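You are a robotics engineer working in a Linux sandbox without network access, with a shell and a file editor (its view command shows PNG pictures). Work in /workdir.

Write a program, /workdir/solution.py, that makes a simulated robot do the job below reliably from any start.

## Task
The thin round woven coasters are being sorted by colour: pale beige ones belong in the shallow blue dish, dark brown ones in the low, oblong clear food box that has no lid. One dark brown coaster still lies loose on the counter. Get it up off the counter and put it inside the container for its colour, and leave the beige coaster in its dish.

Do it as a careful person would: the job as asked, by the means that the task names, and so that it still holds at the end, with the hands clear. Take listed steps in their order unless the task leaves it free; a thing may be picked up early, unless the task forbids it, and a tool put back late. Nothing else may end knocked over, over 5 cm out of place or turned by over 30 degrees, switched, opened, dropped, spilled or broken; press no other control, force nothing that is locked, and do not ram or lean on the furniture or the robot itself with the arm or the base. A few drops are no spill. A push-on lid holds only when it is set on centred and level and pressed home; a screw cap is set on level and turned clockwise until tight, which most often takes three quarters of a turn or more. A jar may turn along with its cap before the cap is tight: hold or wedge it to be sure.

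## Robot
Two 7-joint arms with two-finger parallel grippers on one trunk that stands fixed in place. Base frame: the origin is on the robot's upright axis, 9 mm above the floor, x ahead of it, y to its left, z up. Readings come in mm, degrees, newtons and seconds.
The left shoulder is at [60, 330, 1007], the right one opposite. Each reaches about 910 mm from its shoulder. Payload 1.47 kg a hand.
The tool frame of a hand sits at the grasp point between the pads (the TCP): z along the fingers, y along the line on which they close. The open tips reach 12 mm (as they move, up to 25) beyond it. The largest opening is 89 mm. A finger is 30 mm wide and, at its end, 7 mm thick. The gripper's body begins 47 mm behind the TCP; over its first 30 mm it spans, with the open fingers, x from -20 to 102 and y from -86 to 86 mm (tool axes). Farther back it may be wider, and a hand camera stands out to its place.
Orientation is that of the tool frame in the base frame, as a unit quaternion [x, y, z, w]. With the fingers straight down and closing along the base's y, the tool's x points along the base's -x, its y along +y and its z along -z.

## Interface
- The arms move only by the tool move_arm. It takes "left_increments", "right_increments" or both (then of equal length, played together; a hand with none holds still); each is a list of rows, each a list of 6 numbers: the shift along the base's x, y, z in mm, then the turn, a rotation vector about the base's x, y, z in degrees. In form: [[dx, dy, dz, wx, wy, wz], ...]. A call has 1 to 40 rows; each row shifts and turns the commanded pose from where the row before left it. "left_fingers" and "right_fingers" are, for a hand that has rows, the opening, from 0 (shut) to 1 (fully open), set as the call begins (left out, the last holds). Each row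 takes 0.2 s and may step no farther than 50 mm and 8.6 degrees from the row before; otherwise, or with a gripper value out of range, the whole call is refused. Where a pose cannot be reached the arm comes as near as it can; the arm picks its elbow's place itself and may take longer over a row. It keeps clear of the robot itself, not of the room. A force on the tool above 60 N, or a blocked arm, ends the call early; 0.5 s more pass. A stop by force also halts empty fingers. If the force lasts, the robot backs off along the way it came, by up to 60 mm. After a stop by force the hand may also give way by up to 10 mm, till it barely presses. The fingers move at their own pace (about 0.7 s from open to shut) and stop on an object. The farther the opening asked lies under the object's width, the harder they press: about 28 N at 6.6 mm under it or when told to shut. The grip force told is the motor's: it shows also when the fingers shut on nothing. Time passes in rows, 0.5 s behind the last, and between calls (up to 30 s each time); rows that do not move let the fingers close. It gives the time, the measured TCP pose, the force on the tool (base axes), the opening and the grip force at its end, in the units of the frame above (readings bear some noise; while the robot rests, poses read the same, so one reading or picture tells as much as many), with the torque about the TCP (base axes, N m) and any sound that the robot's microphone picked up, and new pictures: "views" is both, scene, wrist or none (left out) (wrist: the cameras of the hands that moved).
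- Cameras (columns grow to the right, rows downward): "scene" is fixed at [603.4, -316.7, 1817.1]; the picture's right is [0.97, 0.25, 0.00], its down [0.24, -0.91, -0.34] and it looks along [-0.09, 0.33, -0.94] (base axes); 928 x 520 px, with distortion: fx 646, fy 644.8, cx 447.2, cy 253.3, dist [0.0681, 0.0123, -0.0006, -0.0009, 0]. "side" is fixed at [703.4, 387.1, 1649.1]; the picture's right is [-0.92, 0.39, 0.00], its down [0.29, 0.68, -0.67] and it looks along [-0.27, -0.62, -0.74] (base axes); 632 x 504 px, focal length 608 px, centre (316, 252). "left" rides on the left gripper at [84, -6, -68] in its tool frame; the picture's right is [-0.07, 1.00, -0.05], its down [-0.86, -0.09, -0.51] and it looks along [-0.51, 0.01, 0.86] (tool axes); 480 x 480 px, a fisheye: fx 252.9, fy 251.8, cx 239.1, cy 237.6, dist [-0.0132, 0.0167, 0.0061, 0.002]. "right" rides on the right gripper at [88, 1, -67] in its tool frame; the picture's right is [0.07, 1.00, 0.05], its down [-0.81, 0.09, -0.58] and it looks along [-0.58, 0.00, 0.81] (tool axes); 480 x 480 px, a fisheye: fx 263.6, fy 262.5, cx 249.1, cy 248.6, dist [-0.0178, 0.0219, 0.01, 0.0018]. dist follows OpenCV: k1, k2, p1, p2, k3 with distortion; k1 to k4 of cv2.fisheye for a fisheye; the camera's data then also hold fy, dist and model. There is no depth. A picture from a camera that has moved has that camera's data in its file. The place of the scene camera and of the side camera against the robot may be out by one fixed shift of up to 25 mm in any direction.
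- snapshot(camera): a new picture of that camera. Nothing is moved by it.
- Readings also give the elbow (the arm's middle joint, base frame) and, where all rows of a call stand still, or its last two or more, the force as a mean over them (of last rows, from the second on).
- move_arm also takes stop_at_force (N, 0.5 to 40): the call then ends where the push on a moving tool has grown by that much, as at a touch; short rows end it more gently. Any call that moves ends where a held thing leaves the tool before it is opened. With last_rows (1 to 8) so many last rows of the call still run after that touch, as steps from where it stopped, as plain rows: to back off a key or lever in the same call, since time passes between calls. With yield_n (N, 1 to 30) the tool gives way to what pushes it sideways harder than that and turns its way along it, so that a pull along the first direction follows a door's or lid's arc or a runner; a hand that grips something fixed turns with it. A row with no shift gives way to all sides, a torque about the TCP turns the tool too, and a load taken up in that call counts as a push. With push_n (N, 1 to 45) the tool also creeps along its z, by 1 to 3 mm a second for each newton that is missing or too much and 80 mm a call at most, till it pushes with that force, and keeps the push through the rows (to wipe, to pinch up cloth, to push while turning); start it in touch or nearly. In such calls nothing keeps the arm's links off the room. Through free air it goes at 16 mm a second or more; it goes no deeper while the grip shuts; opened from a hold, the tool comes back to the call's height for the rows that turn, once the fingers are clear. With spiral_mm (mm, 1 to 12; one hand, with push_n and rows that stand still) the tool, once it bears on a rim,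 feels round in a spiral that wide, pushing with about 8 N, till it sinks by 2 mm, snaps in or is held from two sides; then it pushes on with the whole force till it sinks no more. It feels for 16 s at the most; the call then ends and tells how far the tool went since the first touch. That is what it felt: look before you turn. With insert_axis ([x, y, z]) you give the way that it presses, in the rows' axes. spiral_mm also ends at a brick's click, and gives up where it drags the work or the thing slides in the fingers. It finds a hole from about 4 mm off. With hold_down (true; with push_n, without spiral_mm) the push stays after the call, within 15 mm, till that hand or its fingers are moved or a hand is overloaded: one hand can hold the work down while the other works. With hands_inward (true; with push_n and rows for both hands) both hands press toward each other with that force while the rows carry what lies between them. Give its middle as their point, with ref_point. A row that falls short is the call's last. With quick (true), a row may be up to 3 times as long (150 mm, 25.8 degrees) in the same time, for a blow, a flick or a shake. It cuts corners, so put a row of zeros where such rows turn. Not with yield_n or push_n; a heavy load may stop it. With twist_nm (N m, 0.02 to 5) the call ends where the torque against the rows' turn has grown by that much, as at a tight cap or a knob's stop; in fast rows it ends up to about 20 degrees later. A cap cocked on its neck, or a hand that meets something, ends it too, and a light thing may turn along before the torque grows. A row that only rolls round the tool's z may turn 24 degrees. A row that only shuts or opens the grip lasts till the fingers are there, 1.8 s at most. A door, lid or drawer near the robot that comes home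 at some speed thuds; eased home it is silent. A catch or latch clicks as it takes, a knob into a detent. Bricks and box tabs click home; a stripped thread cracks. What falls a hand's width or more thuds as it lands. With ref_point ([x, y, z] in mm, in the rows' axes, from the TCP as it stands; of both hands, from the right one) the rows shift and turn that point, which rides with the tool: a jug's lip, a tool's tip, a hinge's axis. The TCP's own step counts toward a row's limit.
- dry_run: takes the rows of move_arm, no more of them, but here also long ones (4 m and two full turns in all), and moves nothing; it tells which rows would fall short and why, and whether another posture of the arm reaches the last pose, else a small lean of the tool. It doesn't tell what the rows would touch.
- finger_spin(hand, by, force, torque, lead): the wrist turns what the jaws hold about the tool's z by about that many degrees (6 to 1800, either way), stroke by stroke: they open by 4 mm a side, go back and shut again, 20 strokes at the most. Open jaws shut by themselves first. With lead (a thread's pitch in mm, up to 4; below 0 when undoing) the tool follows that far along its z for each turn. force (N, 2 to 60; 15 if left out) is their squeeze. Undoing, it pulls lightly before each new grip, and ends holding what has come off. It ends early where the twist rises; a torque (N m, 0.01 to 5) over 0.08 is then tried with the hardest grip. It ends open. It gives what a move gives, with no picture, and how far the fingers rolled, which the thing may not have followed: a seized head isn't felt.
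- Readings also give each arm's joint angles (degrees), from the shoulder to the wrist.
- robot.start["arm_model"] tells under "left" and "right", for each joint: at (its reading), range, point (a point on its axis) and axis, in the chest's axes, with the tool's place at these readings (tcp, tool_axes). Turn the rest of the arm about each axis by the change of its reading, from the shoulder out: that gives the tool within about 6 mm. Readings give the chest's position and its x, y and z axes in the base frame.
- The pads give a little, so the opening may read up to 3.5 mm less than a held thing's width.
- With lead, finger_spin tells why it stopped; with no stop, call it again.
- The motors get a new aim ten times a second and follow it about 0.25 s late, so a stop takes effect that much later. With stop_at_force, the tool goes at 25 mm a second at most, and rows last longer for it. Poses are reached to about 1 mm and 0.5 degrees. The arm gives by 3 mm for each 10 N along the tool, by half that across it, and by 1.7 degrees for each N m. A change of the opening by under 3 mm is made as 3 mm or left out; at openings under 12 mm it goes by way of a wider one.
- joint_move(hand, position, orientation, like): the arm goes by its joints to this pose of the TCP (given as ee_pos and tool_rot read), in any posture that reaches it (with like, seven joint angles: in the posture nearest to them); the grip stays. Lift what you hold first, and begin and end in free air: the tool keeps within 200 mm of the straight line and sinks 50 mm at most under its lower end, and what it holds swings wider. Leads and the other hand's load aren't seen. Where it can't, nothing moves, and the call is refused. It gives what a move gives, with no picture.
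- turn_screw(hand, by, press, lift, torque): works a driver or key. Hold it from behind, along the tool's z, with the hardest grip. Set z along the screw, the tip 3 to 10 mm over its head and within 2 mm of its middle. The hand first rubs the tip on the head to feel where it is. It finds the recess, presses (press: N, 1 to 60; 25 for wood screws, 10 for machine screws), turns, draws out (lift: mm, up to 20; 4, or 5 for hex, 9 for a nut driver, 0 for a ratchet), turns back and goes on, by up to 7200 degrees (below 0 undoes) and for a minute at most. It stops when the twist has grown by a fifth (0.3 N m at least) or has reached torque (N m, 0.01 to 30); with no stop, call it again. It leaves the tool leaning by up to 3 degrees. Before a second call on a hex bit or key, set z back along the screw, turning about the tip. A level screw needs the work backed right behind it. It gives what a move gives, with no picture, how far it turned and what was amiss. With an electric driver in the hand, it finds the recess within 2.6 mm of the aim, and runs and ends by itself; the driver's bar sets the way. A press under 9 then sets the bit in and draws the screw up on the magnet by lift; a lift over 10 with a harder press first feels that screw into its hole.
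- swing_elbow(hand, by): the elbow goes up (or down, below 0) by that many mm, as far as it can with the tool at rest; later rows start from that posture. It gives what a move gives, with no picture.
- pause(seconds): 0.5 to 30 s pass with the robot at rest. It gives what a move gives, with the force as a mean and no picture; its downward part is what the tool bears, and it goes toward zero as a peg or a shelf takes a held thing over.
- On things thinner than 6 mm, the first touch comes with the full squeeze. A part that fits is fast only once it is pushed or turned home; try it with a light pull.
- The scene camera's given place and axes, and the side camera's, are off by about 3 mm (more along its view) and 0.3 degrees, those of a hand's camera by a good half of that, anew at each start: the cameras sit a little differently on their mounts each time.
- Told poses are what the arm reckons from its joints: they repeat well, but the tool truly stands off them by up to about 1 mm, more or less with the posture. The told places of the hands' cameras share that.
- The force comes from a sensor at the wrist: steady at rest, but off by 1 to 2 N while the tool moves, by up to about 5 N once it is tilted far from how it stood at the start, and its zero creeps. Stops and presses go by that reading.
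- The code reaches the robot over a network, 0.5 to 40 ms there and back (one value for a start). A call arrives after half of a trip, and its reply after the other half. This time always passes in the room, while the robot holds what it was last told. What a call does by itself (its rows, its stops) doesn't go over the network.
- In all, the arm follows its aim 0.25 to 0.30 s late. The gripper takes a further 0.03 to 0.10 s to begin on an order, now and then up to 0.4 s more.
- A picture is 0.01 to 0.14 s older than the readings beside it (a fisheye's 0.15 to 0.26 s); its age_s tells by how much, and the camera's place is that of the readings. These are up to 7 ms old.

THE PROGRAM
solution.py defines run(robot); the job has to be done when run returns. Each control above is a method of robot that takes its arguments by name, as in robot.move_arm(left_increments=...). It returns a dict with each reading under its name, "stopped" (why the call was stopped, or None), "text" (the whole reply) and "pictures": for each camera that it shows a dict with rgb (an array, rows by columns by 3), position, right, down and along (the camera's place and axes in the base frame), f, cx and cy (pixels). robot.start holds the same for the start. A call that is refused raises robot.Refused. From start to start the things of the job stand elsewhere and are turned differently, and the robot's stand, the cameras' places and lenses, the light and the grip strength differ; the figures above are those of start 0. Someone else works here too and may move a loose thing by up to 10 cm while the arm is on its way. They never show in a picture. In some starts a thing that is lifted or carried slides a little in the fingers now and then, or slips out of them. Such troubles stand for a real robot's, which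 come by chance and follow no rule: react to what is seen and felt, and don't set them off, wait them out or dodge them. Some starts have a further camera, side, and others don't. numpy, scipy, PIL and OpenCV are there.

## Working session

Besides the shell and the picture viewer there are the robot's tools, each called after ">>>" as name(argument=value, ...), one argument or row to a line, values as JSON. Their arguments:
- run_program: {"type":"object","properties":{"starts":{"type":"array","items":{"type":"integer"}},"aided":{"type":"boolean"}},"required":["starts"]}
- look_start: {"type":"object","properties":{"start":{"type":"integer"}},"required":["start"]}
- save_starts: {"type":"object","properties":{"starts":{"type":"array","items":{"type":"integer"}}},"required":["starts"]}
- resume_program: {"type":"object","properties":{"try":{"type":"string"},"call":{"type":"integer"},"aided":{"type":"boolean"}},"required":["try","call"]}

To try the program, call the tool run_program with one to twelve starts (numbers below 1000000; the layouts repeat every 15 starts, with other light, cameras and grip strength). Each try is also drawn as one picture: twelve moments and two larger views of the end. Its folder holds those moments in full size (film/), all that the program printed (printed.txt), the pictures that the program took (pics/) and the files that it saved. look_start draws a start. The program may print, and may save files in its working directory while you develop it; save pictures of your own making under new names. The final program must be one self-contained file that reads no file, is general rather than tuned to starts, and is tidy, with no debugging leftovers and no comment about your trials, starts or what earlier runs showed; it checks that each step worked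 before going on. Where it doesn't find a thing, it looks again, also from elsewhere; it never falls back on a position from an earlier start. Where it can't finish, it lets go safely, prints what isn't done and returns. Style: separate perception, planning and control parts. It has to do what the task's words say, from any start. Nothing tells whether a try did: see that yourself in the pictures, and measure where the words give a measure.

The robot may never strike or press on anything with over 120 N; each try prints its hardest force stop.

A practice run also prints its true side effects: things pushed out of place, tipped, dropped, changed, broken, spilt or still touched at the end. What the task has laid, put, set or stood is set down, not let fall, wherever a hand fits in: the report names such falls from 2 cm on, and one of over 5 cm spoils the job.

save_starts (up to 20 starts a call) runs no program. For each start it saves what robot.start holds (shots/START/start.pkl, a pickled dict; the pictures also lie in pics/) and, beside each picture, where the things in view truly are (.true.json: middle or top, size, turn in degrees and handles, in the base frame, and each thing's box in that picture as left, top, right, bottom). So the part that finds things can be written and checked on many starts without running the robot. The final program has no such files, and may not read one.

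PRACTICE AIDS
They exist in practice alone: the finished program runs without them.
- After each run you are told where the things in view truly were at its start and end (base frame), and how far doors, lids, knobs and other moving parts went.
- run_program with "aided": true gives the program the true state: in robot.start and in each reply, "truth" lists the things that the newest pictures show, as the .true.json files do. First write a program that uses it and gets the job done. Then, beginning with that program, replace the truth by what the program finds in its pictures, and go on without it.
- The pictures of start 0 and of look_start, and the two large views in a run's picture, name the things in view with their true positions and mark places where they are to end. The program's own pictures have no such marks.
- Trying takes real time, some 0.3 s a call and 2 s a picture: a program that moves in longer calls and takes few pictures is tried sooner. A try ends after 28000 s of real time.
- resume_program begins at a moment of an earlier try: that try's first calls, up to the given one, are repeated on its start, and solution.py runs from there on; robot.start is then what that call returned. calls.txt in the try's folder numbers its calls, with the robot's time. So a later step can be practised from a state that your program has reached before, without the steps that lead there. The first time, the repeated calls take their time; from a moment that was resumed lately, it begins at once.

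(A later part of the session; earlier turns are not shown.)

```bash
cd /workdir && sed -n 330,700p dev/main.py
```

```text
        self.counter = box.centre[2]
        grid = plane_grid(WORK_AREA, self.counter, self.STEP)
        coaster = box.centre if coaster is None else coaster
        nearby = np.minimum(apart(grid, coaster), apart(grid, box.centre)) < 220
        bare, red, blue = (np.zeros(grid.shape[:2], bool) for _ in range(3))
        for view in views:
            light, blueness, redness = (self.against_counter(view, image, grid, nearby)
                                        for image in (view.light, view.blueness, view.redness))
            bare |= (light > -0.6) & (np.abs(redness) < 0.1) & (blueness > -0.2) & (blueness < 0.06)
            red |= redness > 0.18
            blue |= self.against_counter(view, view.blueness, grid + 0.9 * DISH_HEIGHT * UP, nearby) > 0.5
        on_counter = np.cumsum(bare, axis=1) * self.STEP > 100
        _, blobs, sizes, _ = cv2.connectedComponentsWithStats(blue.astype(np.uint8))
        to_dish = self.distance_map(blue & (sizes[blobs, cv2.CC_STAT_AREA] * self.STEP ** 2 > 2000), 3)
        unknown = (on_counter & ~bare & (to_dish > 50) & (apart(grid, coaster) > COASTER_RADIUS + 25)
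                   & (box.outside_by(grid) > 35))
        self.maps = {"dish": to_dish, "tall": self.distance_map(unknown & red, 7),
                     "doubtful": self.distance_map(unknown, 9)}

    @staticmethod
    def against_counter(view, image, grid, nearby):
        """A colour channel on the grid, less its usual value on the nearby counter."""
        values = view.sample(cv2.GaussianBlur(image, (0, 0), 1.5), grid)
        usual = values[nearby & np.isfinite(values)]
        return values - (np.median(usual) if len(usual) else np.nan)

    def distance_map(self, mask, least):
        mask = cv2.morphologyEx(mask.astype(np.uint8), cv2.MORPH_OPEN, np.ones((least, least)))
        return np.minimum(cv2.distanceTransform(1 - mask, cv2.DIST_L2, 5), 1000) * self.STEP

    def distance(self, kind, points):
        cells = np.rint((points[..., :2] - WORK_AREA[::2]) / self.STEP).astype(int)
        cells = np.clip(cells, 0, np.array(self.maps[kind].shape[::-1]) - 1)
        aside = self.maps[kind][cells[..., 1], cells[..., 0]]
        height = points[..., 2] - self.counter
        if kind == "dish":
            return np.hypot(aside, np.maximum(height - DISH_HEIGHT - 5, 0))
        return aside - 0.12 * height           # a tall container may widen towards its top


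# ------------------------------------------------------------------------------------------
# Planning
# ------------------------------------------------------------------------------------------

SHOULDERS = {"left": np.array([60.0, 330.0, 1007.0]), "right": np.array([60.0, -330.0, 1007.0])}
UPPER_ARM, FOREARM, FOREARM_KINK, WRIST_OFFSET, TOOL_LENGTH = 298.0, 351.0, 12.7, 76.0, 247.0
SEAT = np.array([-15.0, 0.0, 12.0])        # tool frame: between the corners that take the coaster
OPEN, PINCH, SHUT = 1.0, 0.88, 0.0         # finger openings
SHUT_GROWTH = 13.0                         # how much farther the tips reach when they are shut

HOVER = BOX_HEIGHT + 18.0                  # the lowest point over the counter while travelling
LEAD_IN, PUSH_THROUGH = 32.0, 6.0          # the seat's stroke before and past the coaster's middle
WEDGED = 5.0                               # how far short of that middle the seat meets the edge
PUSH_RUN_UP, PUSH_LENGTH = 16.0, 65.0      # the shut tips' stroke before and past the coaster's edge
PITCHES = np.arange(0.0, 46.0, 5.0)
LEAN_COST = ((0, 15, 35, 55), (1, 0, 1.5, 14))   # by pitch: leaning tips have less hold on a thin edge
LEAST_REACH, LEAST_ROOM, LEAST_PLAY, MOST_FALL, MOST_TWIST = 10.0, 6.0, 3.0, 30.0, 130.0


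def block(x, y, z, step):
    """Points that fill a block with these ranges."""
    ticks = [np.linspace(low, high, int(np.ceil((high - low) / step)) + 1) for low, high in (x, y, z)]
    return np.stack(np.meshgrid(*ticks), -1).reshape(-1, 3)


def finger_backs(tip, heights, half_spans):
    """Points on the outside of both fingers, from half their span at heights over the tips."""
    return np.array([[x, side * np.interp(height, heights, half_spans), tip - height]
                     for x, side, height in product((-15.5, 0, 15.5), (1, -1), np.arange(0, 90, 2.0))])


OPEN_FINGERS = finger_backs(SEAT[2], (0, 21, 41, 51, 61, 70), (52, 59, 59, 69, 77, 86))
SHUT_FINGERS = finger_backs(SEAT[2] + SHUT_GROWTH, (0, 35, 70), (10, 20, 55))
BODY = np.vstack([block((-20, 20), (-55, 55), (-77, -47), 10),       # palm
                  block((64, 104), (-24, 24), (-110, -47), 10),      # camera
                  block((-45, 45), (-55, 55), (-250, -90), 30)])     # wrist


@dataclass(frozen=True, eq=False)
class Pose:
    """A hand's pose. Its camera points along yaw, and its fingers lean that way by pitch."""
    seat: np.ndarray
    yaw: float
    pitch: float
    roll: float = 0.0

    DOWNWARD = np.diag([1.0, -1.0, -1.0])

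    @classmethod
    def of_tool(cls, tcp, rotation, near_yaw):
        yaw, roll, pitch = Rotation.from_matrix(rotation @ cls.DOWNWARD).as_euler("ZXY", degrees=True)
        return cls(tcp + rotation @ SEAT, near_yaw + wrapped(yaw - near_yaw), -pitch, roll)

    @cached_property
    def rotation(self):
        turn = Rotation.from_euler("ZXY", [self.yaw, self.roll, -self.pitch], degrees=True)
        return turn.as_matrix() @ self.DOWNWARD

    @property
    def tcp(self):
        return self.seat - self.rotation @ SEAT

    def to_base(self, points):
        return self.tcp + points @ self.rotation.T

    def to_tool(self, points):
        return (points - self.tcp) @ self.rotation

    def shifted(self, shift):
        return replace(self, seat=self.seat + shift)

    def at_height(self, z):
        return replace(self, seat=np.r_[self.seat[:2], z])

    def towards(self, other, share):
        return Pose(*(a + share * (b - a) for a, b in zip(
            (self.seat, self.yaw, self.pitch, self.roll), (other.seat, other.yaw, other.pitch, other.roll))))

    def angle_to(self, other):
        return np.degrees(Rotation.from_matrix(other.rotation @ self.rotation.T).magnitude())


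def bearing(hand, point):
    """Heading of a point from that hand's shoulder."""
    x, y, _ = point - SHOULDERS[hand]
    return np.degrees(np.arctan2(y, x))


def shoulder_to_wrist(hand, pose):
    axis = pose.rotation[:, 2]
    flange = pose.tcp - TOOL_LENGTH * axis - SHOULDERS[hand]
    aside = flange - (flange @ axis) * axis
    return flange - WRIST_OFFSET * aside / np.linalg.norm(aside)


def spare_reach(hand, pose):
    """How much farther the arm could stretch at this pose."""
    return UPPER_ARM + FOREARM - np.linalg.norm(shoulder_to_wrist(hand, pose))


def wrist_bend(hand, pose):
    """How far the hand bends down from the forearm, with the elbow up; the wrist may flip below 0."""
    wrist = shoulder_to_wrist(hand, pose)
    span, axis = np.linalg.norm(wrist), pose.rotation[:, 2]
    at_wrist = np.arccos(np.clip((FOREARM ** 2 + span ** 2 - UPPER_ARM ** 2) / (2 * FOREARM * span), -1, 1))
    hand_slope = np.arctan2(-axis[2], axis[:2] @ wrist[:2] / np.linalg.norm(wrist[:2]))
    return np.degrees(hand_slope - at_wrist + np.arcsin(wrist[2] / span)) - FOREARM_KINK


def rest_pose(hand, swing=0.0):
    """In front of the shoulder and clear of the counter, with the camera overlooking it."""
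    return Pose(SHOULDERS[hand] + 370 * heading(swing) + 200 * UP, swing, 55.0)


@dataclass(frozen=True, eq=False)
class Load:
    """The coaster as it sits in the fingers: its upper face's middle and normal in the tool frame."""
    face: np.ndarray
    normal: np.ndarray

    @classmethod
    def taken_at(cls, grasp):
        face = grasp.seat - WEDGED * heading(grasp.yaw) + (COASTER_THICK - 1) * UP
        return cls(grasp.to_tool(face), UP @ grasp.rotation)

    @cached_property
    def front(self):
        """Points on the fingers and on both edges of the coaster."""
        edge = self.face + COASTER_RADIUS * disc_spokes(self.normal, 36)
        return np.vstack([OPEN_FINGERS, edge, edge - COASTER_THICK * self.normal])


@dataclass(frozen=True, eq=False)
class Planner:
    """Chooses poses and routes for one hand and one state of the counter."""
    hand: str
    box: Box
    clutter: Clutter
    counter: float
    misses: tuple                          # poses from which earlier attempts came to nothing
    front: np.ndarray                      # tool frame: points on the fingers and on what they hold
    margin: float = LEAST_ROOM

    def shape(self, poses):
        points = np.vstack([self.front, BODY])
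        return np.vstack([pose.to_base(points) for pose in poses])

    def room(self, poses):
        """The hand's least distance from the clutter seen, and from what may be there."""
        points = self.shape(poses)
        dish, tall, doubtful = (self.clutter.distance(kind, points).min()
                                for kind in ("dish", "tall", "doubtful"))
        return min(dish, tall), doubtful

    def above(self, pose):
        """The pose at travelling height over a low one, leaning outward if the arm needs that."""
        outward = heading(bearing(self.hand, pose.seat) - pose.yaw)
        for lean in (0, 3, 6, 9, 12):
            high = replace(pose, pitch=pose.pitch + lean * outward[0], roll=pose.roll + lean * outward[1])
            high = high.shifted((self.counter + HOVER - high.to_base(self.front)[:, 2].min()) * UP)
            if spare_reach(self.hand, high) > LEAST_REACH + 5:
                break
        return high

    def lookout(self, point, yaw=None):
        """A pose with the camera over the point, or as near to that as the arm can go."""
        facing = bearing(self.hand, point)
        yaw = facing if yaw is None else yaw
        for back, pitch in product(np.arange(0.0, 300.0, 20.0), (15.0, 25.0, 35.0)):
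            seat = point - (100 - pitch) * heading(yaw) - back * heading(facing)
            pose = self.above(Pose(seat, yaw, pitch)).shifted(10 * UP)
            if spare_reach(self.hand, pose) > LEAST_REACH and self.room([pose])[0] > self.margin:
                return pose
        return rest_pose(self.hand)

    def route(self, start, goal):
        """Waypoints to the goal, bowed towards the robot where tall things call for it."""
        enough = min(20, self.room([start, goal])[0] - 2)

        def room(path):
            poses = [a.towards(b, share) for a, b in zip([start] + path, path)
                     for share in np.linspace(0, 1, 9)]
            return min(enough, self.room(poses)[0])

        middle = start.towards(goal, 0.5)
        return max([[goal]] + [[middle.shifted([-bow, 0, 0]), goal] for bow in (40, 80, 120)], key=room)

    def merit(self, poses):
        """How well the arm can work at these poses, coming from above; None if it can't."""
        first = poses[0]
        reach = min(spare_reach(self.hand, pose) for pose in poses)
        twist = abs(first.yaw - bearing(self.hand, first.seat))
        if reach < LEAST_REACH or twist > MOST_TWIST:
            return None
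        bend = min(wrist_bend(self.hand, pose) for pose in poses)
        room, doubtful = self.room(poses + [self.above(first)])
        if bend < 0 or room < self.margin:
            return None
        tried = sum(apart(miss.seat, first.seat) < 25 and miss.angle_to(first) < 20 for miss in self.misses)
        ease = 0.1 * min(reach, 45) + 0.3 * min(bend, 20) - 0.03 * twist
        return min(room, 25) + 0.4 * min(doubtful, 20) + ease - 12 * tried

    def strokes(self, candidates):
        """Of strokes of poses low over the counter, those that keep clear of everything, scored."""
        for stroke in candidates:
            merit = self.merit(stroke)
            room = 0 if merit is None else self.box.distance(self.shape(stroke)).min()
            if room >= self.margin:
                yield merit + min(room, 20) - np.interp(stroke[0].pitch, *LEAN_COST), stroke

    def grasps(self, coaster):
        """Scored poses at which the fingertips come down beside the coaster."""
        middle = np.r_[coaster[:2], self.counter]
        yaws = bearing(self.hand, middle) + np.arange(-120.0, 121.0, 12.0)
        strokes = ([Pose(middle + ahead * heading(yaw), yaw, pitch) for ahead in (LEAD_IN, -PUSH_THROUGH)]
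                   for yaw, pitch in product(yaws, PITCHES))
        return [(score, stroke[0]) for score, stroke in self.strokes(strokes)]

    def lowered(self, pose, load):
        """Scored poses, turned like this one, with hand and coaster centred low in the box.

        The score weighs the play to the walls against the gap to the floor.
        """
        pose = replace(pose, seat=self.box.centre)
        everything = pose.to_base(np.vstack([load.front, BODY]))
        local = (pose.to_base(load.front) - self.box.centre) @ self.box.axes
        for gap in np.arange(1.0, 20.0, 1.5):
            lift = BOX_FLOOR + gap - local[:, 2].min()
            fall = pose.to_base(load.face)[2] + lift - self.box.centre[2] - BOX_FLOOR - COASTER_THICK
            inside = local[local[:, 2] + lift < BOX_HEIGHT + 2, :2]
            shift = self.box.axes @ np.r_[-(inside.min(0) + inside.max(0)) / 2, lift]
            play = self.box.distance(everything + shift, hollow=True).min()
            if play >= LEAST_PLAY and fall <= MOST_FALL:
                yield min(play, 6.5) - 0.4 * fall, pose.shifted(shift)

    def releases(self, load=None):
        """Scored poses at which to let go in the box; the coaster is level unless its seat is given."""
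        facing = bearing(self.hand, self.box.centre)
        for side, pitch, roll in product((90, -90), PITCHES, (0.0, 4.0, 8.0, 14.0, 20.0, 26.0)):
            twist = wrapped(self.box.yaw + side - facing)
            pose = Pose(self.box.centre, facing + twist, pitch, -np.sign(twist) * roll)
            if spare_reach(self.hand, pose) < LEAST_REACH or abs(twist) > MOST_TWIST:
                continue
            fit, low = max(self.lowered(pose, load or Load.taken_at(pose)),
                           key=lambda pair: pair[0], default=(0, None))
            merit = self.merit([low]) if low else None
            if merit is not None:
                yield merit + 3 * fit, low

    @cached_property
    def level_releases(self):
        return list(self.releases())

    def transfers(self, coaster):
        """Scored pairs of a grasp and a release that go together."""
        grasps = self.grasps(coaster) if self.level_releases else []
        for (first, grasp), (second, release) in product(grasps, self.level_releases):
            tilt = abs(release.pitch - grasp.pitch)
            if tilt <= 20:
                yield first + second - 0.1 * tilt - 0.02 * abs(release.yaw - grasp.yaw), (grasp, release)

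    def pushes(self, coaster, way):
        """Scored pairs of poses between which the shut tips push the coaster this way by its edge."""
        edge = np.r_[coaster[:2], self.counter] - COASTER_RADIUS * heading(way)
        facing = bearing(self.hand, edge)
        tips = (Pose(edge, facing + wrapped(way + 180 + turn - facing), pitch)
                for turn, pitch in product(np.arange(-90.0, 91.0, 10.0), (15.0, 25.0, 35.0, 45.0, 50.0, 55.0)))
        strokes = ([tip.shifted(ahead * heading(way) - SHUT_GROWTH * tip.rotation[:, 2])
                    for ahead in np.linspace(-PUSH_RUN_UP, PUSH_LENGTH, 4)] for tip in tips)
        for score, (start, *_, end) in replace(self, front=SHUT_FINGERS, margin=2.0).strokes(strokes):
            yield score - 8 * heading(start.yaw) @ heading(way), (start, end)

    def gaps(self, places):
        """The room that a coaster would have round it at these places."""
        return np.min([self.box.outside_by(places), self.clutter.distance("tall", places),
                       self.clutter.distance("dish", places) + DISH_OVERHANG], axis=0) - COASTER_RADIUS


def push_ways(planners, coaster, least_x):
    """Headings that are free to push the coaster along, best first for taking it where it ends up."""
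    scored = []
    for way in np.arange(0.0, 360.0, 10.0):
        path = coaster + np.outer(np.linspace(0, PUSH_LENGTH, 8), heading(way))
        gaps = planners[0].gaps(path)
        if gaps.min() >= min(gaps[0], 0) - 3 and path[-1, 0] >= min(least_x, coaster[0]) - 1:
            prospect = max((score for planner in planners for score, _ in planner.transfers(path[-1])),
                           default=-50)
            scored.append((prospect + 0.5 * min(gaps[-1], 40) - 0.3 * np.linalg.norm(path[-1, :2]), way))
    return [way for _, way in sorted(scored, reverse=True)]


# ------------------------------------------------------------------------------------------
# Control
# ------------------------------------------------------------------------------------------

class GiveUp(Exception):
    """The job can't be finished; the text tells why."""


class Arm:
    """One arm with its gripper and camera."""

    def __init__(self, robot, hand):
        self.robot, self.hand, self.reading = robot, hand, robot.start
        model = robot.start["arm_model"][hand]
        self.twist_sign = -np.sign(np.dot(model["axis"][6], model["tool_axes"][2]))
        self.easy_joints = np.multiply(self.read("joint angles"), [1, 1, 0, 1, 0, 1, 0])
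        self.camera_correction = np.zeros(3)   # tool frame
        self.load = None

    def read(self, name):
        return self.reading[f"{self.hand}_{name}"]

    @property
    def pose(self):
        tcp = np.array(self.read("ee_pos"), float)
        near_yaw = bearing(self.hand, tcp) + 0.5 * self.twist_sign * self.read("joint angles")[6]
        return Pose.of_tool(tcp, Rotation.from_quat(self.read("tool_rot")).as_matrix(), near_yaw)

    @property
    def holding(self):
        return self.read("width") > 82 and self.read("finger_force") > 6

    @property
    def wrist_flipped(self):
        joints = self.read("joint angles")
        return abs(joints[4]) > 100 or joints[5] < 0

    @property
    def front(self):
        if self.load:
```

```bash
cd /workdir && sed -n 700,1100p dev/main.py; cat dev/hook.py; cat dev/force_push.py; cat dev/sum.py
```

```text
        if self.load:
            return self.load.front
        return OPEN_FINGERS if self.read("width") > 45 else SHUT_FINGERS

    def play(self, rows, **options):
        self.reading = self.robot.move_arm(
            **{f"{self.hand}_increments": np.asarray(rows, float).tolist()}, **options)

    def move(self, goal, step=30.0, **options):
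        """Go straight to the goal, with these options of move_arm; tells if the hand got there."""
        start = self.pose
        turn = abs(goal.yaw - start.yaw) + abs(goal.pitch - start.pitch) + abs(goal.roll - start.roll)
        count = int(max(np.linalg.norm(goal.seat - start.seat) / step, turn / 8)) + 1
        poses = [start.towards(goal, share) for share in np.linspace(0, 1, count + 1)]
        rows = [np.r_[b.tcp - a.tcp, Rotation.from_matrix(b.rotation @ a.rotation.T).as_rotvec(degrees=True)]
                for a, b in zip(poses, poses[1:])]
        for first in range(0, count, 40):
            self.play(rows[first:first + 40], **options)
            aim = poses[min(first + 40, count)]
            if (self.reading["stopped"] or np.linalg.norm(self.pose.seat - aim.seat) > 4
                    or self.pose.angle_to(aim) > 3):
                return False
        return True

    def unwind(self):
        """Bring the joints back to an easy posture; the hand must be in free air."""
        pose = self.pose
        self.reading = self.robot.joint_move(
            hand=self.hand, position=pose.tcp.tolist(), like=self.easy_joints.tolist(),
            orientation=Rotation.from_matrix(pose.rotation).as_quat().tolist())

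    def touch_down(self, pose):
        """Come down onto a surface expected at this pose; tells if it was met within 12 mm of there."""
        return (self.move(pose.shifted(12 * UP), stop_at_force=4)
                and not self.move(pose.shifted(-12 * UP), step=2, stop_at_force=3))

    def set_fingers(self, opening):
        self.play(np.zeros((4, 6)), **{f"{self.hand}_fingers": opening})
        self.load = None

    def let_go(self):
        """Open the jaws. The coaster can stay wedged in them, so feel for it from a little higher up."""
        low = self.pose
        for _ in range(5):
            self.set_fingers(OPEN)
            self.move(low.shifted(9 * UP))
            self.set_fingers(PINCH)
            if not self.holding:
                self.set_fingers(OPEN)
                return
            self.move(low.shifted(2 * UP))
        self.set_fingers(OPEN)
        raise GiveUp("it won't come out of the fingers")

    def look(self):
        self.play(np.zeros((1, 6)), views="wrist")
        return View(self.reading["pictures"][self.hand], self.pose.rotation @ self.camera_correction)

    def correct_camera(self, view, error):
        """Take an error of measurement out of this view and out of all later ones."""
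        view.origin -= error
        self.camera_correction -= error @ self.pose.rotation

    def look_at_load(self):
        """See how the coaster sits in the fingers, where it can slide and tilt; gives the view."""
        view, pose = self.look(), self.pose
        jaw_line = pose.rotation[:, 1]
        tilts = Rotation.from_rotvec(np.outer((0, 5, -5, 11, -11, 18, -18, 26, -26), jaw_line), degrees=True)
        normals = tilts.apply(pose.rotation @ self.load.normal)
        seen = track_coaster(view, pose.to_base(self.load.face), normals)
        if seen:
            error = pose.to_tool(seen[0])[1] * jaw_line    # the jaws hold it truly centred
            self.correct_camera(view, error)
            self.load = Load(pose.to_tool(seen[0] - error), seen[1] @ pose.rotation)
        return view


class Job:
    """What is known of the counter, and the steps of the job."""
    ROUNDS, LOWERINGS = 12, 4

    def __init__(self, robot):
        self.robot = robot
        self.arms = {hand: Arm(robot, hand) for hand in SHOULDERS}
        self.arm = None                    # the arm that is out over the counter
        self.coaster = self.box = self.clutter = self.counter = None
        self.counter_felt = False
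        self.taken_at = None               # the pose at which the coaster was last pinched
        self.least_x = np.inf              # the counter is known to reach this near to the robot
        self.misses = ()

    # Planning and moving about

    def planner_for(self, hand, front=OPEN_FINGERS):
        return Planner(hand, self.box, self.clutter, self.counter, self.misses, front)

    @property
    def planner(self):
        return self.planner_for(self.arm.hand, self.arm.front)

    def choose(self, method, *more):
        """The best plan that a planner's method makes for either hand, whose arm is taken into use."""
        choice = best((score + 6 * (arm is self.arm), (hand, plan)) for hand, arm in self.arms.items()
                      for score, plan in method(self.planner_for(hand), self.coaster, *more))
        if choice is None:
            return None
        self.use(choice[0])
        return choice[1]

    def choose_push(self):
        planners = [self.planner_for(hand) for hand in self.arms]
        ways = push_ways(planners, self.coaster, min(self.least_x, self.box.centre[0]))
        return next(filter(None, (self.choose(Planner.pushes, way) for way in ways)), None)

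    def rise(self):
        high = self.planner.above(self.arm.pose)
        return self.arm.pose.seat[2] > high.seat[2] - 8 or self.arm.move(high, step=12)

    def follow_route(self, goal):
        step = 20 if self.arm.load else 30
        return self.rise() and all(self.arm.move(pose, step)
                                   for pose in self.planner.route(self.arm.pose, goal))

    def travel(self, goal):
        """Rise to travelling height and go to the goal; tells if the hand got there."""
        if self.follow_route(goal):
            return True
        if not (self.arm.wrist_flipped and self.follow_route(rest_pose(self.arm.hand))):
            return False
        self.arm.unwind()
        return self.follow_route(goal)

    def withdraw(self):
        if self.arm:
            self.follow_route(rest_pose(self.arm.hand))
        self.arm = None

    def use(self, hand):
        if self.arm is not self.arms[hand]:
            self.withdraw()
            self.arm = self.arms[hand]

    # Looking

    def overviews(self, swing):
        """Views of the whole counter: from both hands, drawn back, and from the fixed cameras."""
        self.withdraw()
        for hand, arm in self.arms.items():
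            arm.move(rest_pose(hand, swing))
        fixed = ("scene", "side") if "side" in self.robot.start["pictures"] else ("scene",)
        return ([arm.look() for arm in self.arms.values()]
                + [View(self.robot.snapshot(camera=name)["pictures"][name]) for name in fixed])

    def survey(self, swing):
        """Find both things from afar, measure them from close by and map what stands round them."""
        views = self.overviews(swing)
        heights = self.counter + np.array([8.0, 45.0]) if self.counter_felt else WORK_HEIGHTS
        self.coaster = find_coaster(views, heights, WORK_AREA)
        if not self.counter_felt:
            if self.coaster is None:
                return False
            self.counter = self.coaster[2] - COASTER_THICK
        sightings = [find_box(view, self.counter, WORK_AREA) for view in views]
        self.box = agreed_box(sightings)
        if self.box is None:
            return False
        self.clutter = Clutter(views[:3], self.box, self.coaster)
        places = np.array([self.box.centre, self.box.centre if self.coaster is None else self.coaster])
        self.use(min(SHOULDERS, key=lambda hand: apart(places, SHOULDERS[hand]).max()))
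        self.measure_box(self.look_over(places[0]))
        if self.box is None:
            return False
        self.spot_coaster(self.look_over(places[1]), places[1])
        scene, (_, in_scene) = views[2], sightings[2]
        if in_scene and apart(in_scene.centre, self.box.centre) < 45:
            scene.origin += self.box.centre - in_scene.centre
        self.clutter = Clutter(views[:3], self.box, None if self.coaster is None else places[1])
        return self.coaster is not None

    def look_over(self, point):
        self.travel(self.planner.lookout(point))
        return self.arm.look()

    def spot_coaster(self, view, near):
        self.coaster = find_coaster([view], self.counter + np.array([8.0, 35.0]), area_around(near, 220))
        if self.coaster is not None:
            self.least_x = min(self.least_x, self.coaster[0])

    def measure_box(self, view):
        _, box = find_box(view, self.counter, area_around(self.box.centre, 130))
        if box and not self.counter_felt:
            self.counter = box.centre[2]
        self.box = box and replace(box, centre=np.r_[box.centre[:2], self.counter])

    # Handling

    def approach(self, grasp):
        """Hover over the grasp and look; gives it fitted to what is seen, or None if that differs much."""
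        planned = self.coaster
        if not self.travel(self.planner.above(grasp)):
            self.misses += (grasp,)
            return None
        self.spot_coaster(self.arm.look(), planned)
        if self.coaster is None or apart(self.coaster, planned) > 8:
            return None
        return grasp.shifted((self.coaster - planned) * [1, 1, 0])

    def pick(self, grasp):
        """Wedge the coaster between the fingertips and pinch it; tells if it is held."""
        arm = self.arm
        if not arm.touch_down(grasp):
            return False
        view, touch = arm.look(), arm.pose
        face, _ = track_coaster(view, self.coaster, [UP]) or (None, None)
        if face is None or apart(face, self.coaster) > 7 or abs(face[2] - COASTER_THICK - touch.seat[2]) > 10:
            return False
        self.counter, self.counter_felt = touch.seat[2], True
        arm.correct_camera(view, (face[2] - COASTER_THICK - self.counter) * UP)
        wedged = replace(grasp, seat=face - PUSH_THROUGH * heading(grasp.yaw)).at_height(self.counter + 0.9)
        if arm.move(touch.shifted(0.9 * UP)):
            arm.move(wedged, step=4)
        arm.set_fingers(PINCH)
        if arm.holding:
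            arm.load, self.taken_at = Load.taken_at(grasp), wedged
        return arm.holding

    def place(self, release):
        """Carry the coaster to the box, line it up by sight and lower it; tells if it is down there."""
        arm = self.arm
        for _ in range(self.LOWERINGS):
            expected = self.box.centre
            if not (self.travel(self.planner.lookout(expected, release.yaw)) and arm.holding):
                return False
            self.measure_box(arm.look_at_load())
            release = self.box and best((score - 0.05 * abs(pose.yaw - arm.pose.yaw), pose)
                                        for score, pose in self.planner.releases(arm.load))
            if release is None:
                return False
            if apart(self.box.centre, expected) > 25 or abs(release.yaw - arm.pose.yaw) > 30:
                continue
            if not (self.travel(self.planner.above(release)) and arm.holding):
                return False
            arm.look_at_load()
            low = best(self.planner.lowered(release, arm.load))
            if low and arm.move(self.planner.above(low), step=10):
                arm.move(low, stop_at_force=4)
                if arm.pose.seat[2] < low.seat[2] + 8:
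                    return True
        return False

    def put_back(self):
        """Set the coaster down where it was taken, if it is still held, and open the hand."""
        arm = self.arm
        if not arm.holding:
            arm.set_fingers(OPEN)
            return
        if self.travel(self.planner.above(self.taken_at)):
            arm.move(self.taken_at.shifted(2 * UP), stop_at_force=3)
        else:
            arm.move(arm.pose.at_height(self.counter + 3), stop_at_force=3)
        arm.let_go()

    def transfer(self, grasp, release):
        """Take the coaster to the box, then see where it lies."""
        grasp = self.approach(grasp)
        if grasp is None:
            return
        if self.pick(grasp) and self.place(release):
            self.arm.let_go()
            near = self.box.centre
            view = self.look_over(near)
            self.measure_box(view)
        else:
            self.misses += (grasp,)
            self.put_back()
            near = self.arm.pose.seat
            view = self.look_over(near)
        self.spot_coaster(view, near)

    def push(self, start, end):
        """Push the coaster along the counter with the shut fingertips, then see where it lies."""
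        arm, way = self.arm, end.seat - start.seat
        arm.set_fingers(SHUT)
        if self.travel(self.planner.above(start)) and arm.touch_down(start):
            arm.move(arm.pose.shifted(1.2 * UP))
            arm.move(arm.pose.shifted(way), step=5, stop_at_force=6)
            arm.move(arm.pose.shifted(-0.1 * way))
        self.misses += (start,)
        near = self.coaster + PUSH_LENGTH * way / np.linalg.norm(way)
        self.travel(self.planner_for(arm.hand).lookout(near))
        arm.set_fingers(OPEN)
        self.spot_coaster(arm.look(), near)

    def done(self):
        """Whether the coaster is seen in the box; looks for whichever of the two has been lost."""
        if (self.coaster is None or self.box is None) and not any(map(self.survey, (0.0, 20.0, -20.0))):
            raise GiveUp("one of the two can't be found")
        return self.box.holds(self.coaster)

    def advance(self):
        """Take the coaster to the box, or else push it to where that can be done."""
        if self.coaster[2] > self.counter + COASTER_THICK + 20:
            raise GiveUp("it lies on top of something, where the fingers can't take it")
        if plan := self.choose(Planner.transfers):
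            self.transfer(*plan)
        elif plan := self.choose_push():
            self.push(*plan)
        else:
            raise GiveUp("neither hand has room to get at it")

    def carry_out(self):
        for _ in range(self.ROUNDS):
            if self.done():
                return
            self.advance()
        if not self.done():
            raise GiveUp("every attempt has failed")


def run(robot):
    job = Job(robot)
    try:
        job.carry_out()
        print("The dark coaster lies in the food box.")
    except (GiveUp, robot.Refused) as reason:
        print(f"Not done: the dark coaster is not seen in the food box: {reason}.")
        if job.arm:
            job.put_back()
    job.withdraw()


# ---- development hook (not part of the final program)
import json as _json, time as _time, pickle as _pickle
np.set_printoptions(precision=1, suppress=True)
_log = []
_file = open('trace.txt', 'w')
def _out(*a): print(*a, file=_file, flush=True)
_state = {"truth": None, "t": 0}
def _fmt(x):
    if isinstance(x, Box): return f"Box{np.round(x.centre,1)} {x.yaw:.1f}"
    if isinstance(x, Pose): return f"Pose{np.round(x.seat,1)} y{x.yaw:.0f} p{x.pitch:.0f} r{x.roll:.0f}"
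    if isinstance(x, (tuple, list)): return "(" + ", ".join(_fmt(y) for y in x) + ")"
    if isinstance(x, np.ndarray): return str(np.round(x, 2).tolist()) if x.size < 6 else "arr"
    if isinstance(x, (float, np.floating)): return f"{x:.2f}"
    if isinstance(x, View): return "view"
    if callable(x): return x.__name__
    return str(x)
_depth = [0]
def _trace(owner, name, args=False, nested=False):
    f = owner[name] if isinstance(owner, dict) else getattr(owner, name)
    def g(*a, **k):
        t = _time.process_time()
        _depth[0] += 0 if nested else 1
        r = f(*a, **k)
        _depth[0] -= 0 if nested else 1
        if _depth[0] == 0:
            _out(f"{_state['t']:6.1f} {name}", _fmt(a[1:]) + str(k or '') if args else "", "->", _fmt(r), f"[{_time.process_time()-t:.2f}s]")
        return r
    if isinstance(owner, dict): owner[name] = g
    else: setattr(owner, name, g)
for _n in ("find_coaster", "find_box", "agreed_box", "track_coaster"): _trace(globals(), _n)
for _n in ("pick", "place", "survey", "push", "put_back", "approach", "choose"): _trace(Job, _n, nested=True)
_lal = Arm.look_at_load
def _lal2(s):
    v = _lal(s); _out("       load", _fmt(s.load.face), "tilt", round(float(np.degrees(np.arctan2(s.load.normal[0], -s.load.normal[2]))), 1), "camera", _fmt(s.camera_correction)); return v
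Arm.look_at_load = _lal2
_use = Job.use
def _use2(s, hand):
    _out("       hand", hand); return _use(s, hand)
Job.use = _use2
_trace(Arm, "let_go", nested=True)
_trace(Arm, "move", args=True, nested=True)
class _Spy:
    def __init__(s, robot):
        s.robot = robot; s.start = dict(robot.start); s.Refused = robot.Refused; s.n = 0
        if "arm_model" not in s.start:
            s.start["arm_model"] = {'left': {'axis': [[0.0, 0.0, -1.0], [0.6104, 0.7921, 0.0], [0.1332, -0.1026, -0.9858], [0.7038, 0.7101, 0.0211], [-0.657, 0.6619, -0.3609], [0.7097, 0.7045, -0.0001], [0.0004, -0.0003, 1.0]], 'tool_axes': [[-1.0, -0.0019, 0.0004], [-0.0018, 1.0, 0.0003], [-0.0004, 0.0003, -1.0]]}, 'right': {'axis': [[0.0, 0.0, 1.0], [-0.934, 0.3572, 0.0], [-0.177, -0.4628, 0.8686], [-0.71, 0.6712, 0.2129], [0.6813, 0.5784, 0.4486], [-0.6469, 0.7626, -0.0008], [-0.0003, -0.0013, -1.0]], 'tool_axes': [[-1.0, 0.002, 0.0003], [0.002, 1.0, -0.0013], [-0.0003, -0.0013, -1.0]]}}
            s.start["pictures"] = {"scene": None}
    def note(s, r):
        s.n += 1; _state["t"] = r.get("time", _state["t"])
        if r.get("stopped"): _out("       STOP", r["stopped"][:110], [(r[a + "_ee_pos"], r[a + "_ft_force"], r[a + "_ft_torque"]) for a in ("left", "right") if a + " hand" in r["stopped"]])
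        if "out of reach" in r.get("text", ""): _out("       REACH", r["text"][:300])
        if r.get("pictures"):
            t = r.get("truth") or []
            if isinstance(t, dict): t = t.get("things", [])
            for x in t:
                if x["name"] == "foodbox": _out("       true box", x["top"], x["yaw"])
                if x["name"] == "woven coaster" and x["centre"][1] < 330: _out("       true coaster", x["centre"], "tilt", x["tilt"])
            _log.append({k: v for k, v in r.items() if k != "text"})
        return r
    def move_arm(s, **k):
        r = s.note(s.robot.move_arm(**k))
        for h in ("left", "right"):
            if h + "_fingers" in k: _out("       fingers", k[h + "_fingers"], r[h + "_width"], r[h + "_finger_force"])
        return r
    def joint_move(s, **k):
        r = s.note(s.robot.joint_move(**k)); _out('       UNWIND', r[k['hand'] + '_joint angles']); return r
    def snapshot(s, **k): return s.note(s.robot.snapshot(**k))
_run = run
def run(robot):
    try: _run(_Spy(robot))
    finally: _pickle.dump(_log, open("log.pkl", "wb"))

# ---- development: force one push and one put-back before the real transfer
_choose = Job.choose
_forced = [1]
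def _choose2(s, method, *more):
    if _forced and method is Planner.transfers: _forced.pop(); return None
    return _choose(s, method, *more)
Job.choose = _choose2
_rel = Planner.releases
_once = [1]
def _rel2(s, load=None):
    if load and _once: _once.pop(); return []
    return _rel(s, load)
Planner.releases = _rel2
import sys,glob,re,ast,numpy as np
DISH=[(811,209),(699,495),(765,415),(627,397),(744,366),(708,385),(656,488),(740,392),(776,407),(866,268),(835,333),(792,370),(776,410),(666,450),(834,271)]
for d in sorted((x for a in sys.argv[1:] for x in glob.glob(f'runs/{a}_start*')),key=lambda x:(x[:8],int(x.split('start')[1]))):
    L=open(d+'/trace.txt').read().split('\n'); n=int(d.split('start')[1].split('_')[0])
    C=[];B=[];ev=[]
    for l in L:
        if 'true coaster' in l:
            c=ast.literal_eval(l[l.index('['):l.index(']')+1])
            if np.hypot(c[0]-DISH[n%15][0],c[1]-DISH[n%15][1])>25: C.append(c)
        if 'true box' in l: B.append(ast.literal_eval(l[l.index('['):l.index(']')+1]))
        if re.search(r' (pick|place|survey) ',l): w=l.split(); ev.append(w[1]+('' if 'True' in l else '!'))
        if re.search(r' (push|put_back) ',l): ev.append(l.split()[1])
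        if ' approach ' in l and 'None' in l: ev.append('approach!')
        if 'STOP' in l and 'as much as was asked' not in l: ev.append('STOP:'+l.split(':',1)[-1][:40])
        if 'REACH' in l: ev.append('REACH')
        if 'UNWIND' in l: ev.append('UNWIND')
        if 'fingers 0.88 8' in l and ev and ev[-1] in('place','place!','STUCK'): ev.append('STUCK')
        if ' let_go ' in l: ev.append('free')
    mv=''
    if C:
        low=[c for c in C if abs(c[2]-C[0][2])<2]; p=low[0]
        for c in low:
            if np.hypot(c[0]-p[0],c[1]-p[1])>12: mv+=f' coaster{p[:2]}->{c[:2]}'; p=c
        db=np.subtract(B[-1],B[0])[:2]
        if np.hypot(*db)>0.5: mv+=f' BOX{db}'
        mv+=f' end{np.subtract(C[-1],B[-1])}'
    hands=[l.split()[1] for l in L if l.startswith('       hand')]
    print(d[5:],f'L{n%15}',''.join(h[0] for k,h in enumerate(hands) if k==0 or h!=hands[k-1]),' '.join(ev),mv,'|',open(d+'/printed.txt').read().strip()[-45:] if 'lies in' not in open(d+'/printed.txt').read() else '')
```

```bash
cd /workdir && cat runs/023_start39/trace.txt | cut -c1-200 | head -90; cat dev/build.sh; ls runs | tail -20
```

```text
  95.3 move (Pose[ 430.  330. 1207.] y0 p55 r0) -> True [0.00s]
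  96.0 move (Pose[ 430. -330. 1207.] y0 p55 r0) -> True [0.00s]
       true coaster [704.0, 99.0, 932.0] tilt 0
       true box [641.0, -143.0, 933.0] -150.0
       true coaster [704.0, 99.0, 932.0] tilt 0
       true box [641.0, -143.0, 933.0] -150.0
       true coaster [704.0, 99.0, 932.0] tilt 0
       true box [641.0, -143.0, 933.0] -150.0
  97.5 find_coaster  -> [705.86, 101.67, 939.21] [0.19s]
  97.5 find_box  -> (0.61, Box[ 647.1 -149.2  925.7] 25.9) [0.78s]
  97.5 find_box  -> (0.78, Box[ 646.9 -138.3  923.4] 29.9) [0.75s]
  97.5 find_box  -> (0.88, Box[ 644.3 -141.8  937.8] 30.7) [0.74s]
  97.5 agreed_box  -> Box[ 644.3 -141.8  937.8] 30.7 [0.00s]
       hand left
       REACH time: 103.3
left_ee_pos: [551.1, 3.3, 1085.0]
left_tool_rot: [0.944, -0.256, 0.201, 0.055]
left_ft_force: [0.1, -0.1, 0.0]
left_ft_torque: [0.01, 0.02, 0.0]
left_width: 88.8
left_finger_force: 0.0
left_joint angles: [21.3, 56.7, 83.4, 28.4, 103.6, -93.4, -159.7]
left_elbow: [272.0, 190.9, 1163.0]
le
 103.3 move (Pose[ 578.1  -88.4 1026.3] y-39 p15 r0, 30) -> False [0.01s]
 106.7 move (Pose[ 430.  330. 1207.] y0 p55 r0, 30) -> True [0.01s]
       UNWIND [-2.9, -56.7, 1.9, 143.9, 3.8, 37.7, -2.9]
 116.3 move (Pose[ 578.1  -88.4 1026.3] y-39 p15 r0, 30) -> True [0.01s]
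       true coaster [704.0, 99.0, 932.0] tilt 0
       true box [641.0, -143.0, 933.0] -150.0
 117.9 find_box  -> (0.69, Box[ 641.5 -142.9  933.3] 30.0) [0.16s]
 120.2 move (Pose[ 625.7  130.  1026.4] y-19 p15 r0, 30) -> True [0.00s]
       true coaster [704.0, 99.0, 932.0] tilt 0
       true box [641.0, -143.0, 933.0] -150.0
       true coaster [866.0, 268.0, 943.0] tilt 0
 120.9 find_coaster  -> [705.36, 99.7, 938.52] [0.02s]
 120.9 survey  -> True [2.86s]
       hand left
 120.9 choose  -> (Pose[735.5  88.9 933.3] y-20 p20 r0, Pose[ 644.  -147.2  951.3] y-60 p20 r0) [0.39s]
 122.7 move (Pose[ 735.5   88.9 1016.4] y-20 p20 r0, 30) -> True [0.00s]
       true coaster [704.0, 99.0, 932.0] tilt 0
       true box [641.0, -143.0, 933.0] -150.0
       true coaster [866.0, 268.0, 943.0] tilt 0
 123.5 find_coaster  -> [705.14, 100.19, 938.24] [0.02s]
 123.5 approach  -> Pose[735.3  89.4 933.3] y-20 p20 r0 [0.05s]
 126.9 move (Pose[735.3  89.4 945.3] y-20 p20 r0){'stop_at_force': 4} -> True [0.00s]
       STOP stopped in row 11 (left hand): the force on the tool changed by as much as was asked; the commanded pose now l [([744.0, 85.6, 947.4], [-0.5, -0.2, 1.2], [0.07, 0.0, 0.04])]
 129.6 move (Pose[735.3  89.4 921.3] y-20 p20 r0){'step': 2, 'stop_at_force': 3} -> False [0.00s]
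       true coaster [704.0, 99.0, 932.0] tilt 0
       true box [641.0, -143.0, 933.0] -150.0
       true coaster [866.0, 268.0, 943.0] tilt 0
 130.3 track_coaster  -> ([704.47, 99.8, 937.96], [0.0, 0.0, 1.0]) [0.01s]
 131.0 move (Pose[734.6  89.1 931.9] y-20 p20 r-0) -> True [0.00s]
 133.6 move (Pose[698.8 101.8 931.9] y-20 p20 r0){'step': 4} -> True [0.01s]
       fingers 0.88 88.8 24.7
 135.1 pick  -> True [0.04s]
 137.2 move (Pose[ 698.6  102.3 1015. ] y-20 p20 r-0){'step': 12} -> True [0.00s]
 139.7 move (Pose[ 599.   -69.3 1028.5] y-60 p15 r0, 20) -> True [0.01s]
       true coaster [597.0, -64.0, 1029.0] tilt 5
       true box [641.0, -143.0, 933.0] -150.0
       true coaster [866.0, 268.0, 943.0] tilt 0
 140.5 track_coaster  -> ([598.73, -64.28, 1034.26], [0.04, -0.08, 1.0]) [0.11s]
       load [-17.19, -0.0, 5.36] tilt 20.0 camera [-0.33, 2.05, 0.91]
 140.5 find_box  -> (0.62, Box[ 640.5 -144.3  931.2] 30.3) [0.14s]
 142.4 move (Pose[ 642.7 -148.  1019.6] y-60 p26 r2, 20) -> True [0.00s]
       true coaster [641.0, -143.0, 1020.0] tilt 6
       true box [641.0, -143.0, 933.0] -150.0
 143.1 track_coaster  -> ([641.03, -143.74, 1024.71], [-0.07, 0.06, 1.0]) [0.10s]
       load [-17.26, -0.0, 5.55] tilt 20.0 camera [-0.33, 2.34, 0.91]
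 144.0 move (Pose[ 642.7 -148.  1019.8] y-60 p26 r2){'step': 10} -> True [0.00s]
 147.4 move (Pose[ 642.7 -148.   948.7] y-60 p20 r0){'stop_at_force': 4} -> True [0.01s]
 147.4 place  -> True [0.50s]
       fingers 1.0 88.8 0.1
 149.6 move (Pose[ 642.8 -148.7  957.6] y-59 p20 r0) -> True [0.00s]
       fingers 0.88 78.0 0.1
       fingers 1.0 88.8 0.0
 152.7 let_go  -> None [0.01s]
 154.2 move (Pose[ 642.7 -148.6 1016.1] y-59 p26 r2){'step': 12} -> True [0.00s]
 155.8 move (Pose[ 574.7  -90.5 1024.1] y-39 p15 r0, 30) -> True [0.00s]
       true coaster [641.0, -144.0, 936.0] tilt 0
       true box [641.0, -143.0, 933.0] -150.0
 156.5 find_box  -> (0.69, Box[ 640.4 -144.4  931.7] 30.2) [0.16s]
 156.5 find_coaster  -> [640.88, -145.45, 942.02] [0.02s]
 160.8 move (Pose[ 430.  330. 1207.] y0 p55 r0, 30) -> True [0.01s]
cat dev/main.py dev/hook.py > solution.py
012_start44
013_start12
014_start19
014_start22
014_start25
014_start26
015_start25
016_start25
017_start25
018_start25
019_start25
020_start25
021_start27
021_start29
021_start30
021_start34
021_start39
021_start40
022_start34
023_start39
```

```bash
cd /workdir && sh dev/build.sh && echo ok
```

```text
ok
```

>>> resume_program(
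  try="012_start25",
  call=19,
  aided=true,
)

```text
start 25: the program ran to its end; ended at 146 s after 54 calls; force stops 0; side effects: none; picture: runs/024_start25/film.png
truly, at the start (base frame, mm): woven coaster middle [811.0, 138.0, 922.0], turned -75.0 degrees; foodbox top [692.0, -116.0, 923.0], turned 76.0 degrees; food box middle [692.0, -116.0, 951.0], turned 76.0 degrees
truly, at the end (base frame, mm): woven coaster middle [692.0, -116.0, 926.0], turned -63.0 degrees; foodbox top [692.0, -116.0, 923.0], turned 76.0 degrees; food box middle [692.0, -116.0, 951.0], turned 76.0 degrees
truly, parts that move: blender pulse button slides from 0 (shut) to 4 (open) mm: -0 at the start, -0 to -0 on the way, -0 at the end; blender high button slides from 0 (shut) to 4 (open) mm: -0 at the start, -0 to -0 on the way, -0 at the end; blender medium button slides from 0 (shut) to 4 (open) mm: -0 at the start, -0 to -0 on the way, -0 at the end; blender low button slides from 0 (shut) to 4 (open) mm: -0 at the start, -0 to -0 on the way, -0 at the end; blender rotor turns from 0 (shut) to 360 (open) degrees: -0 at the start, -0 to -0 on the way, -0 at the end; blender off button slides from 0 (shut) to 4 (open) mm: -0 at the start, -0 to -0 on the way, -0 at the end
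The dark coaster lies in the food box.
```

```bash
cd /workdir && python3 dev/sum.py 024; cat dev/main.py dev/hook.py dev/force_push.py > solution.py
```

```text
024_start25 L10 l survey push push pick place free  coaster[861.0, 225.0]->[806.0, 203.0] coaster[806.0, 203.0]->[778.0, 194.0] end[0. 0. 3.] | 
```

>>> run_program(
  starts=[29,34,39,40,28,31],
  aided=true,
)

```text
start 29: the program ran to its end; ended at 129 s after 64 calls; force stops 0; side effects: none; picture: runs/025_start29/film.png
truly, at the start (base frame, mm): woven coaster middle [641.0, 94.0, 931.0], turned 95.0 degrees; foodbox top [729.0, -178.0, 932.0], turned 30.0 degrees
truly, at the end (base frame, mm): woven coaster middle [728.0, -178.0, 935.0], turned 27.0 degrees; foodbox top [729.0, -178.0, 932.0], turned 30.0 degrees; food box middle [729.0, -178.0, 961.0], turned 30.0 degrees
The dark coaster lies in the food box.

start 34: the program ran to its end; ended at 139 s after 66 calls; force stops 0; side effects: none; picture: runs/025_start34/film.png
truly, at the start (base frame, mm): woven coaster middle [680.0, 101.0, 932.0], turned 69.0 degrees; foodbox top [750.0, -74.0, 933.0], turned -37.0 degrees; food box middle [750.0, -74.0, 961.0], turned -37.0 degrees
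truly, at the end (base frame, mm): woven coaster middle [756.0, -79.0, 936.0], turned 115.0 degrees; foodbox top [750.0, -74.0, 933.0], turned -37.0 degrees; woven coaster middle [744.0, 366.0, 942.0], turned -89.0 degrees; shallow dish middle [744.0, 366.0, 944.0], turned -89.0 degrees
The dark coaster lies in the food box.

start 39: the program ran to its end; ended at 128 s after 64 calls; force stops 0; side effects: none; picture: runs/025_start39/film.png
truly, at the start (base frame, mm): woven coaster middle [779.0, 96.0, 932.0], turned -124.0 degrees; foodbox top [641.0, -143.0, 933.0], turned -150.0 degrees; food box middle [641.0, -143.0, 962.0], turned -150.0 degrees; clothes brush middle [335.0, 928.0, 994.0], turned -11.0 degrees
truly, at the end (base frame, mm): woven coaster middle [640.0, -143.0, 936.0], turned -142.0 degrees; foodbox top [641.0, -143.0, 933.0], turned -150.0 degrees; food box middle [641.0, -143.0, 962.0], turned -150.0 degrees
The dark coaster lies in the food box.

start 40: the program ran to its end; ended at 131 s after 64 calls; force stops 0; side effects: none; picture: runs/025_start40/film.png
truly, at the start (base frame, mm): woven coaster middle [811.0, 138.0, 922.0], turned -75.0 degrees; foodbox top [692.0, -116.0, 923.0], turned 76.0 degrees
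truly, at the end (base frame, mm): woven coaster middle [693.0, -116.0, 926.0], turned -97.0 degrees; foodbox top [692.0, -116.0, 923.0], turned 76.0 degrees; food box middle [692.0, -116.0, 951.0], turned 76.0 degrees
The dark coaster lies in the food box.

start 28: the program ran to its end; ended at 125 s after 64 calls; force stops 0; side effects: none; picture: runs/025_start28/film.png
truly, at the start (base frame, mm): woven coaster middle [604.0, 152.0, 926.0], turned -122.0 degrees; foodbox top [623.0, -4.0, 927.0], turned 5.0 degrees; food box middle [623.0, -4.0, 955.0], turned 5.0 degrees
truly, at the end (base frame, mm): woven coaster middle [622.0, -3.0, 930.0], turned -169.0 degrees; foodbox top [623.0, -4.0, 927.0], turned 5.0 degrees; woven coaster middle [666.0, 450.0, 936.0], turned -86.0 degrees; shallow dish middle [666.0, 450.0, 937.0], turned -86.0 degrees
The dark coaster lies in the food box.

start 31: the program ran to its end; ended at 151 s after 77 calls; force stops 0; side effects: none; picture: runs/025_start31/film.png
truly, at the start (base frame, mm): woven coaster middle [600.0, 250.0, 932.0], turned 128.0 degrees; foodbox top [668.0, 96.0, 933.0], turned -173.0 degrees; food box middle [668.0, 96.0, 961.0], turned -173.0 degrees
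truly, at the end (base frame, mm): woven coaster middle [667.0, 98.0, 936.0], turned 115.0 degrees; foodbox top [668.0, 96.0, 933.0], turned -173.0 degrees; woven coaster middle [699.0, 495.0, 942.0], turned -85.0 degrees; shallow dish middle [699.0, 495.0, 944.0], turned -85.0 degrees; back left burner knob middle [544.0, -475.0, 837.0], turned to 0.0 degrees (shut 0.0, open 180.0); food box middle [668.0, 96.0, 961.0], turned -173.0 degrees
truly, parts that move: back left burner knob turns from 0 (shut) to 180 (open) degrees: 0 at the start, 0 to 0 on the way, 0 at the end
The dark coaster lies in the food box.
```

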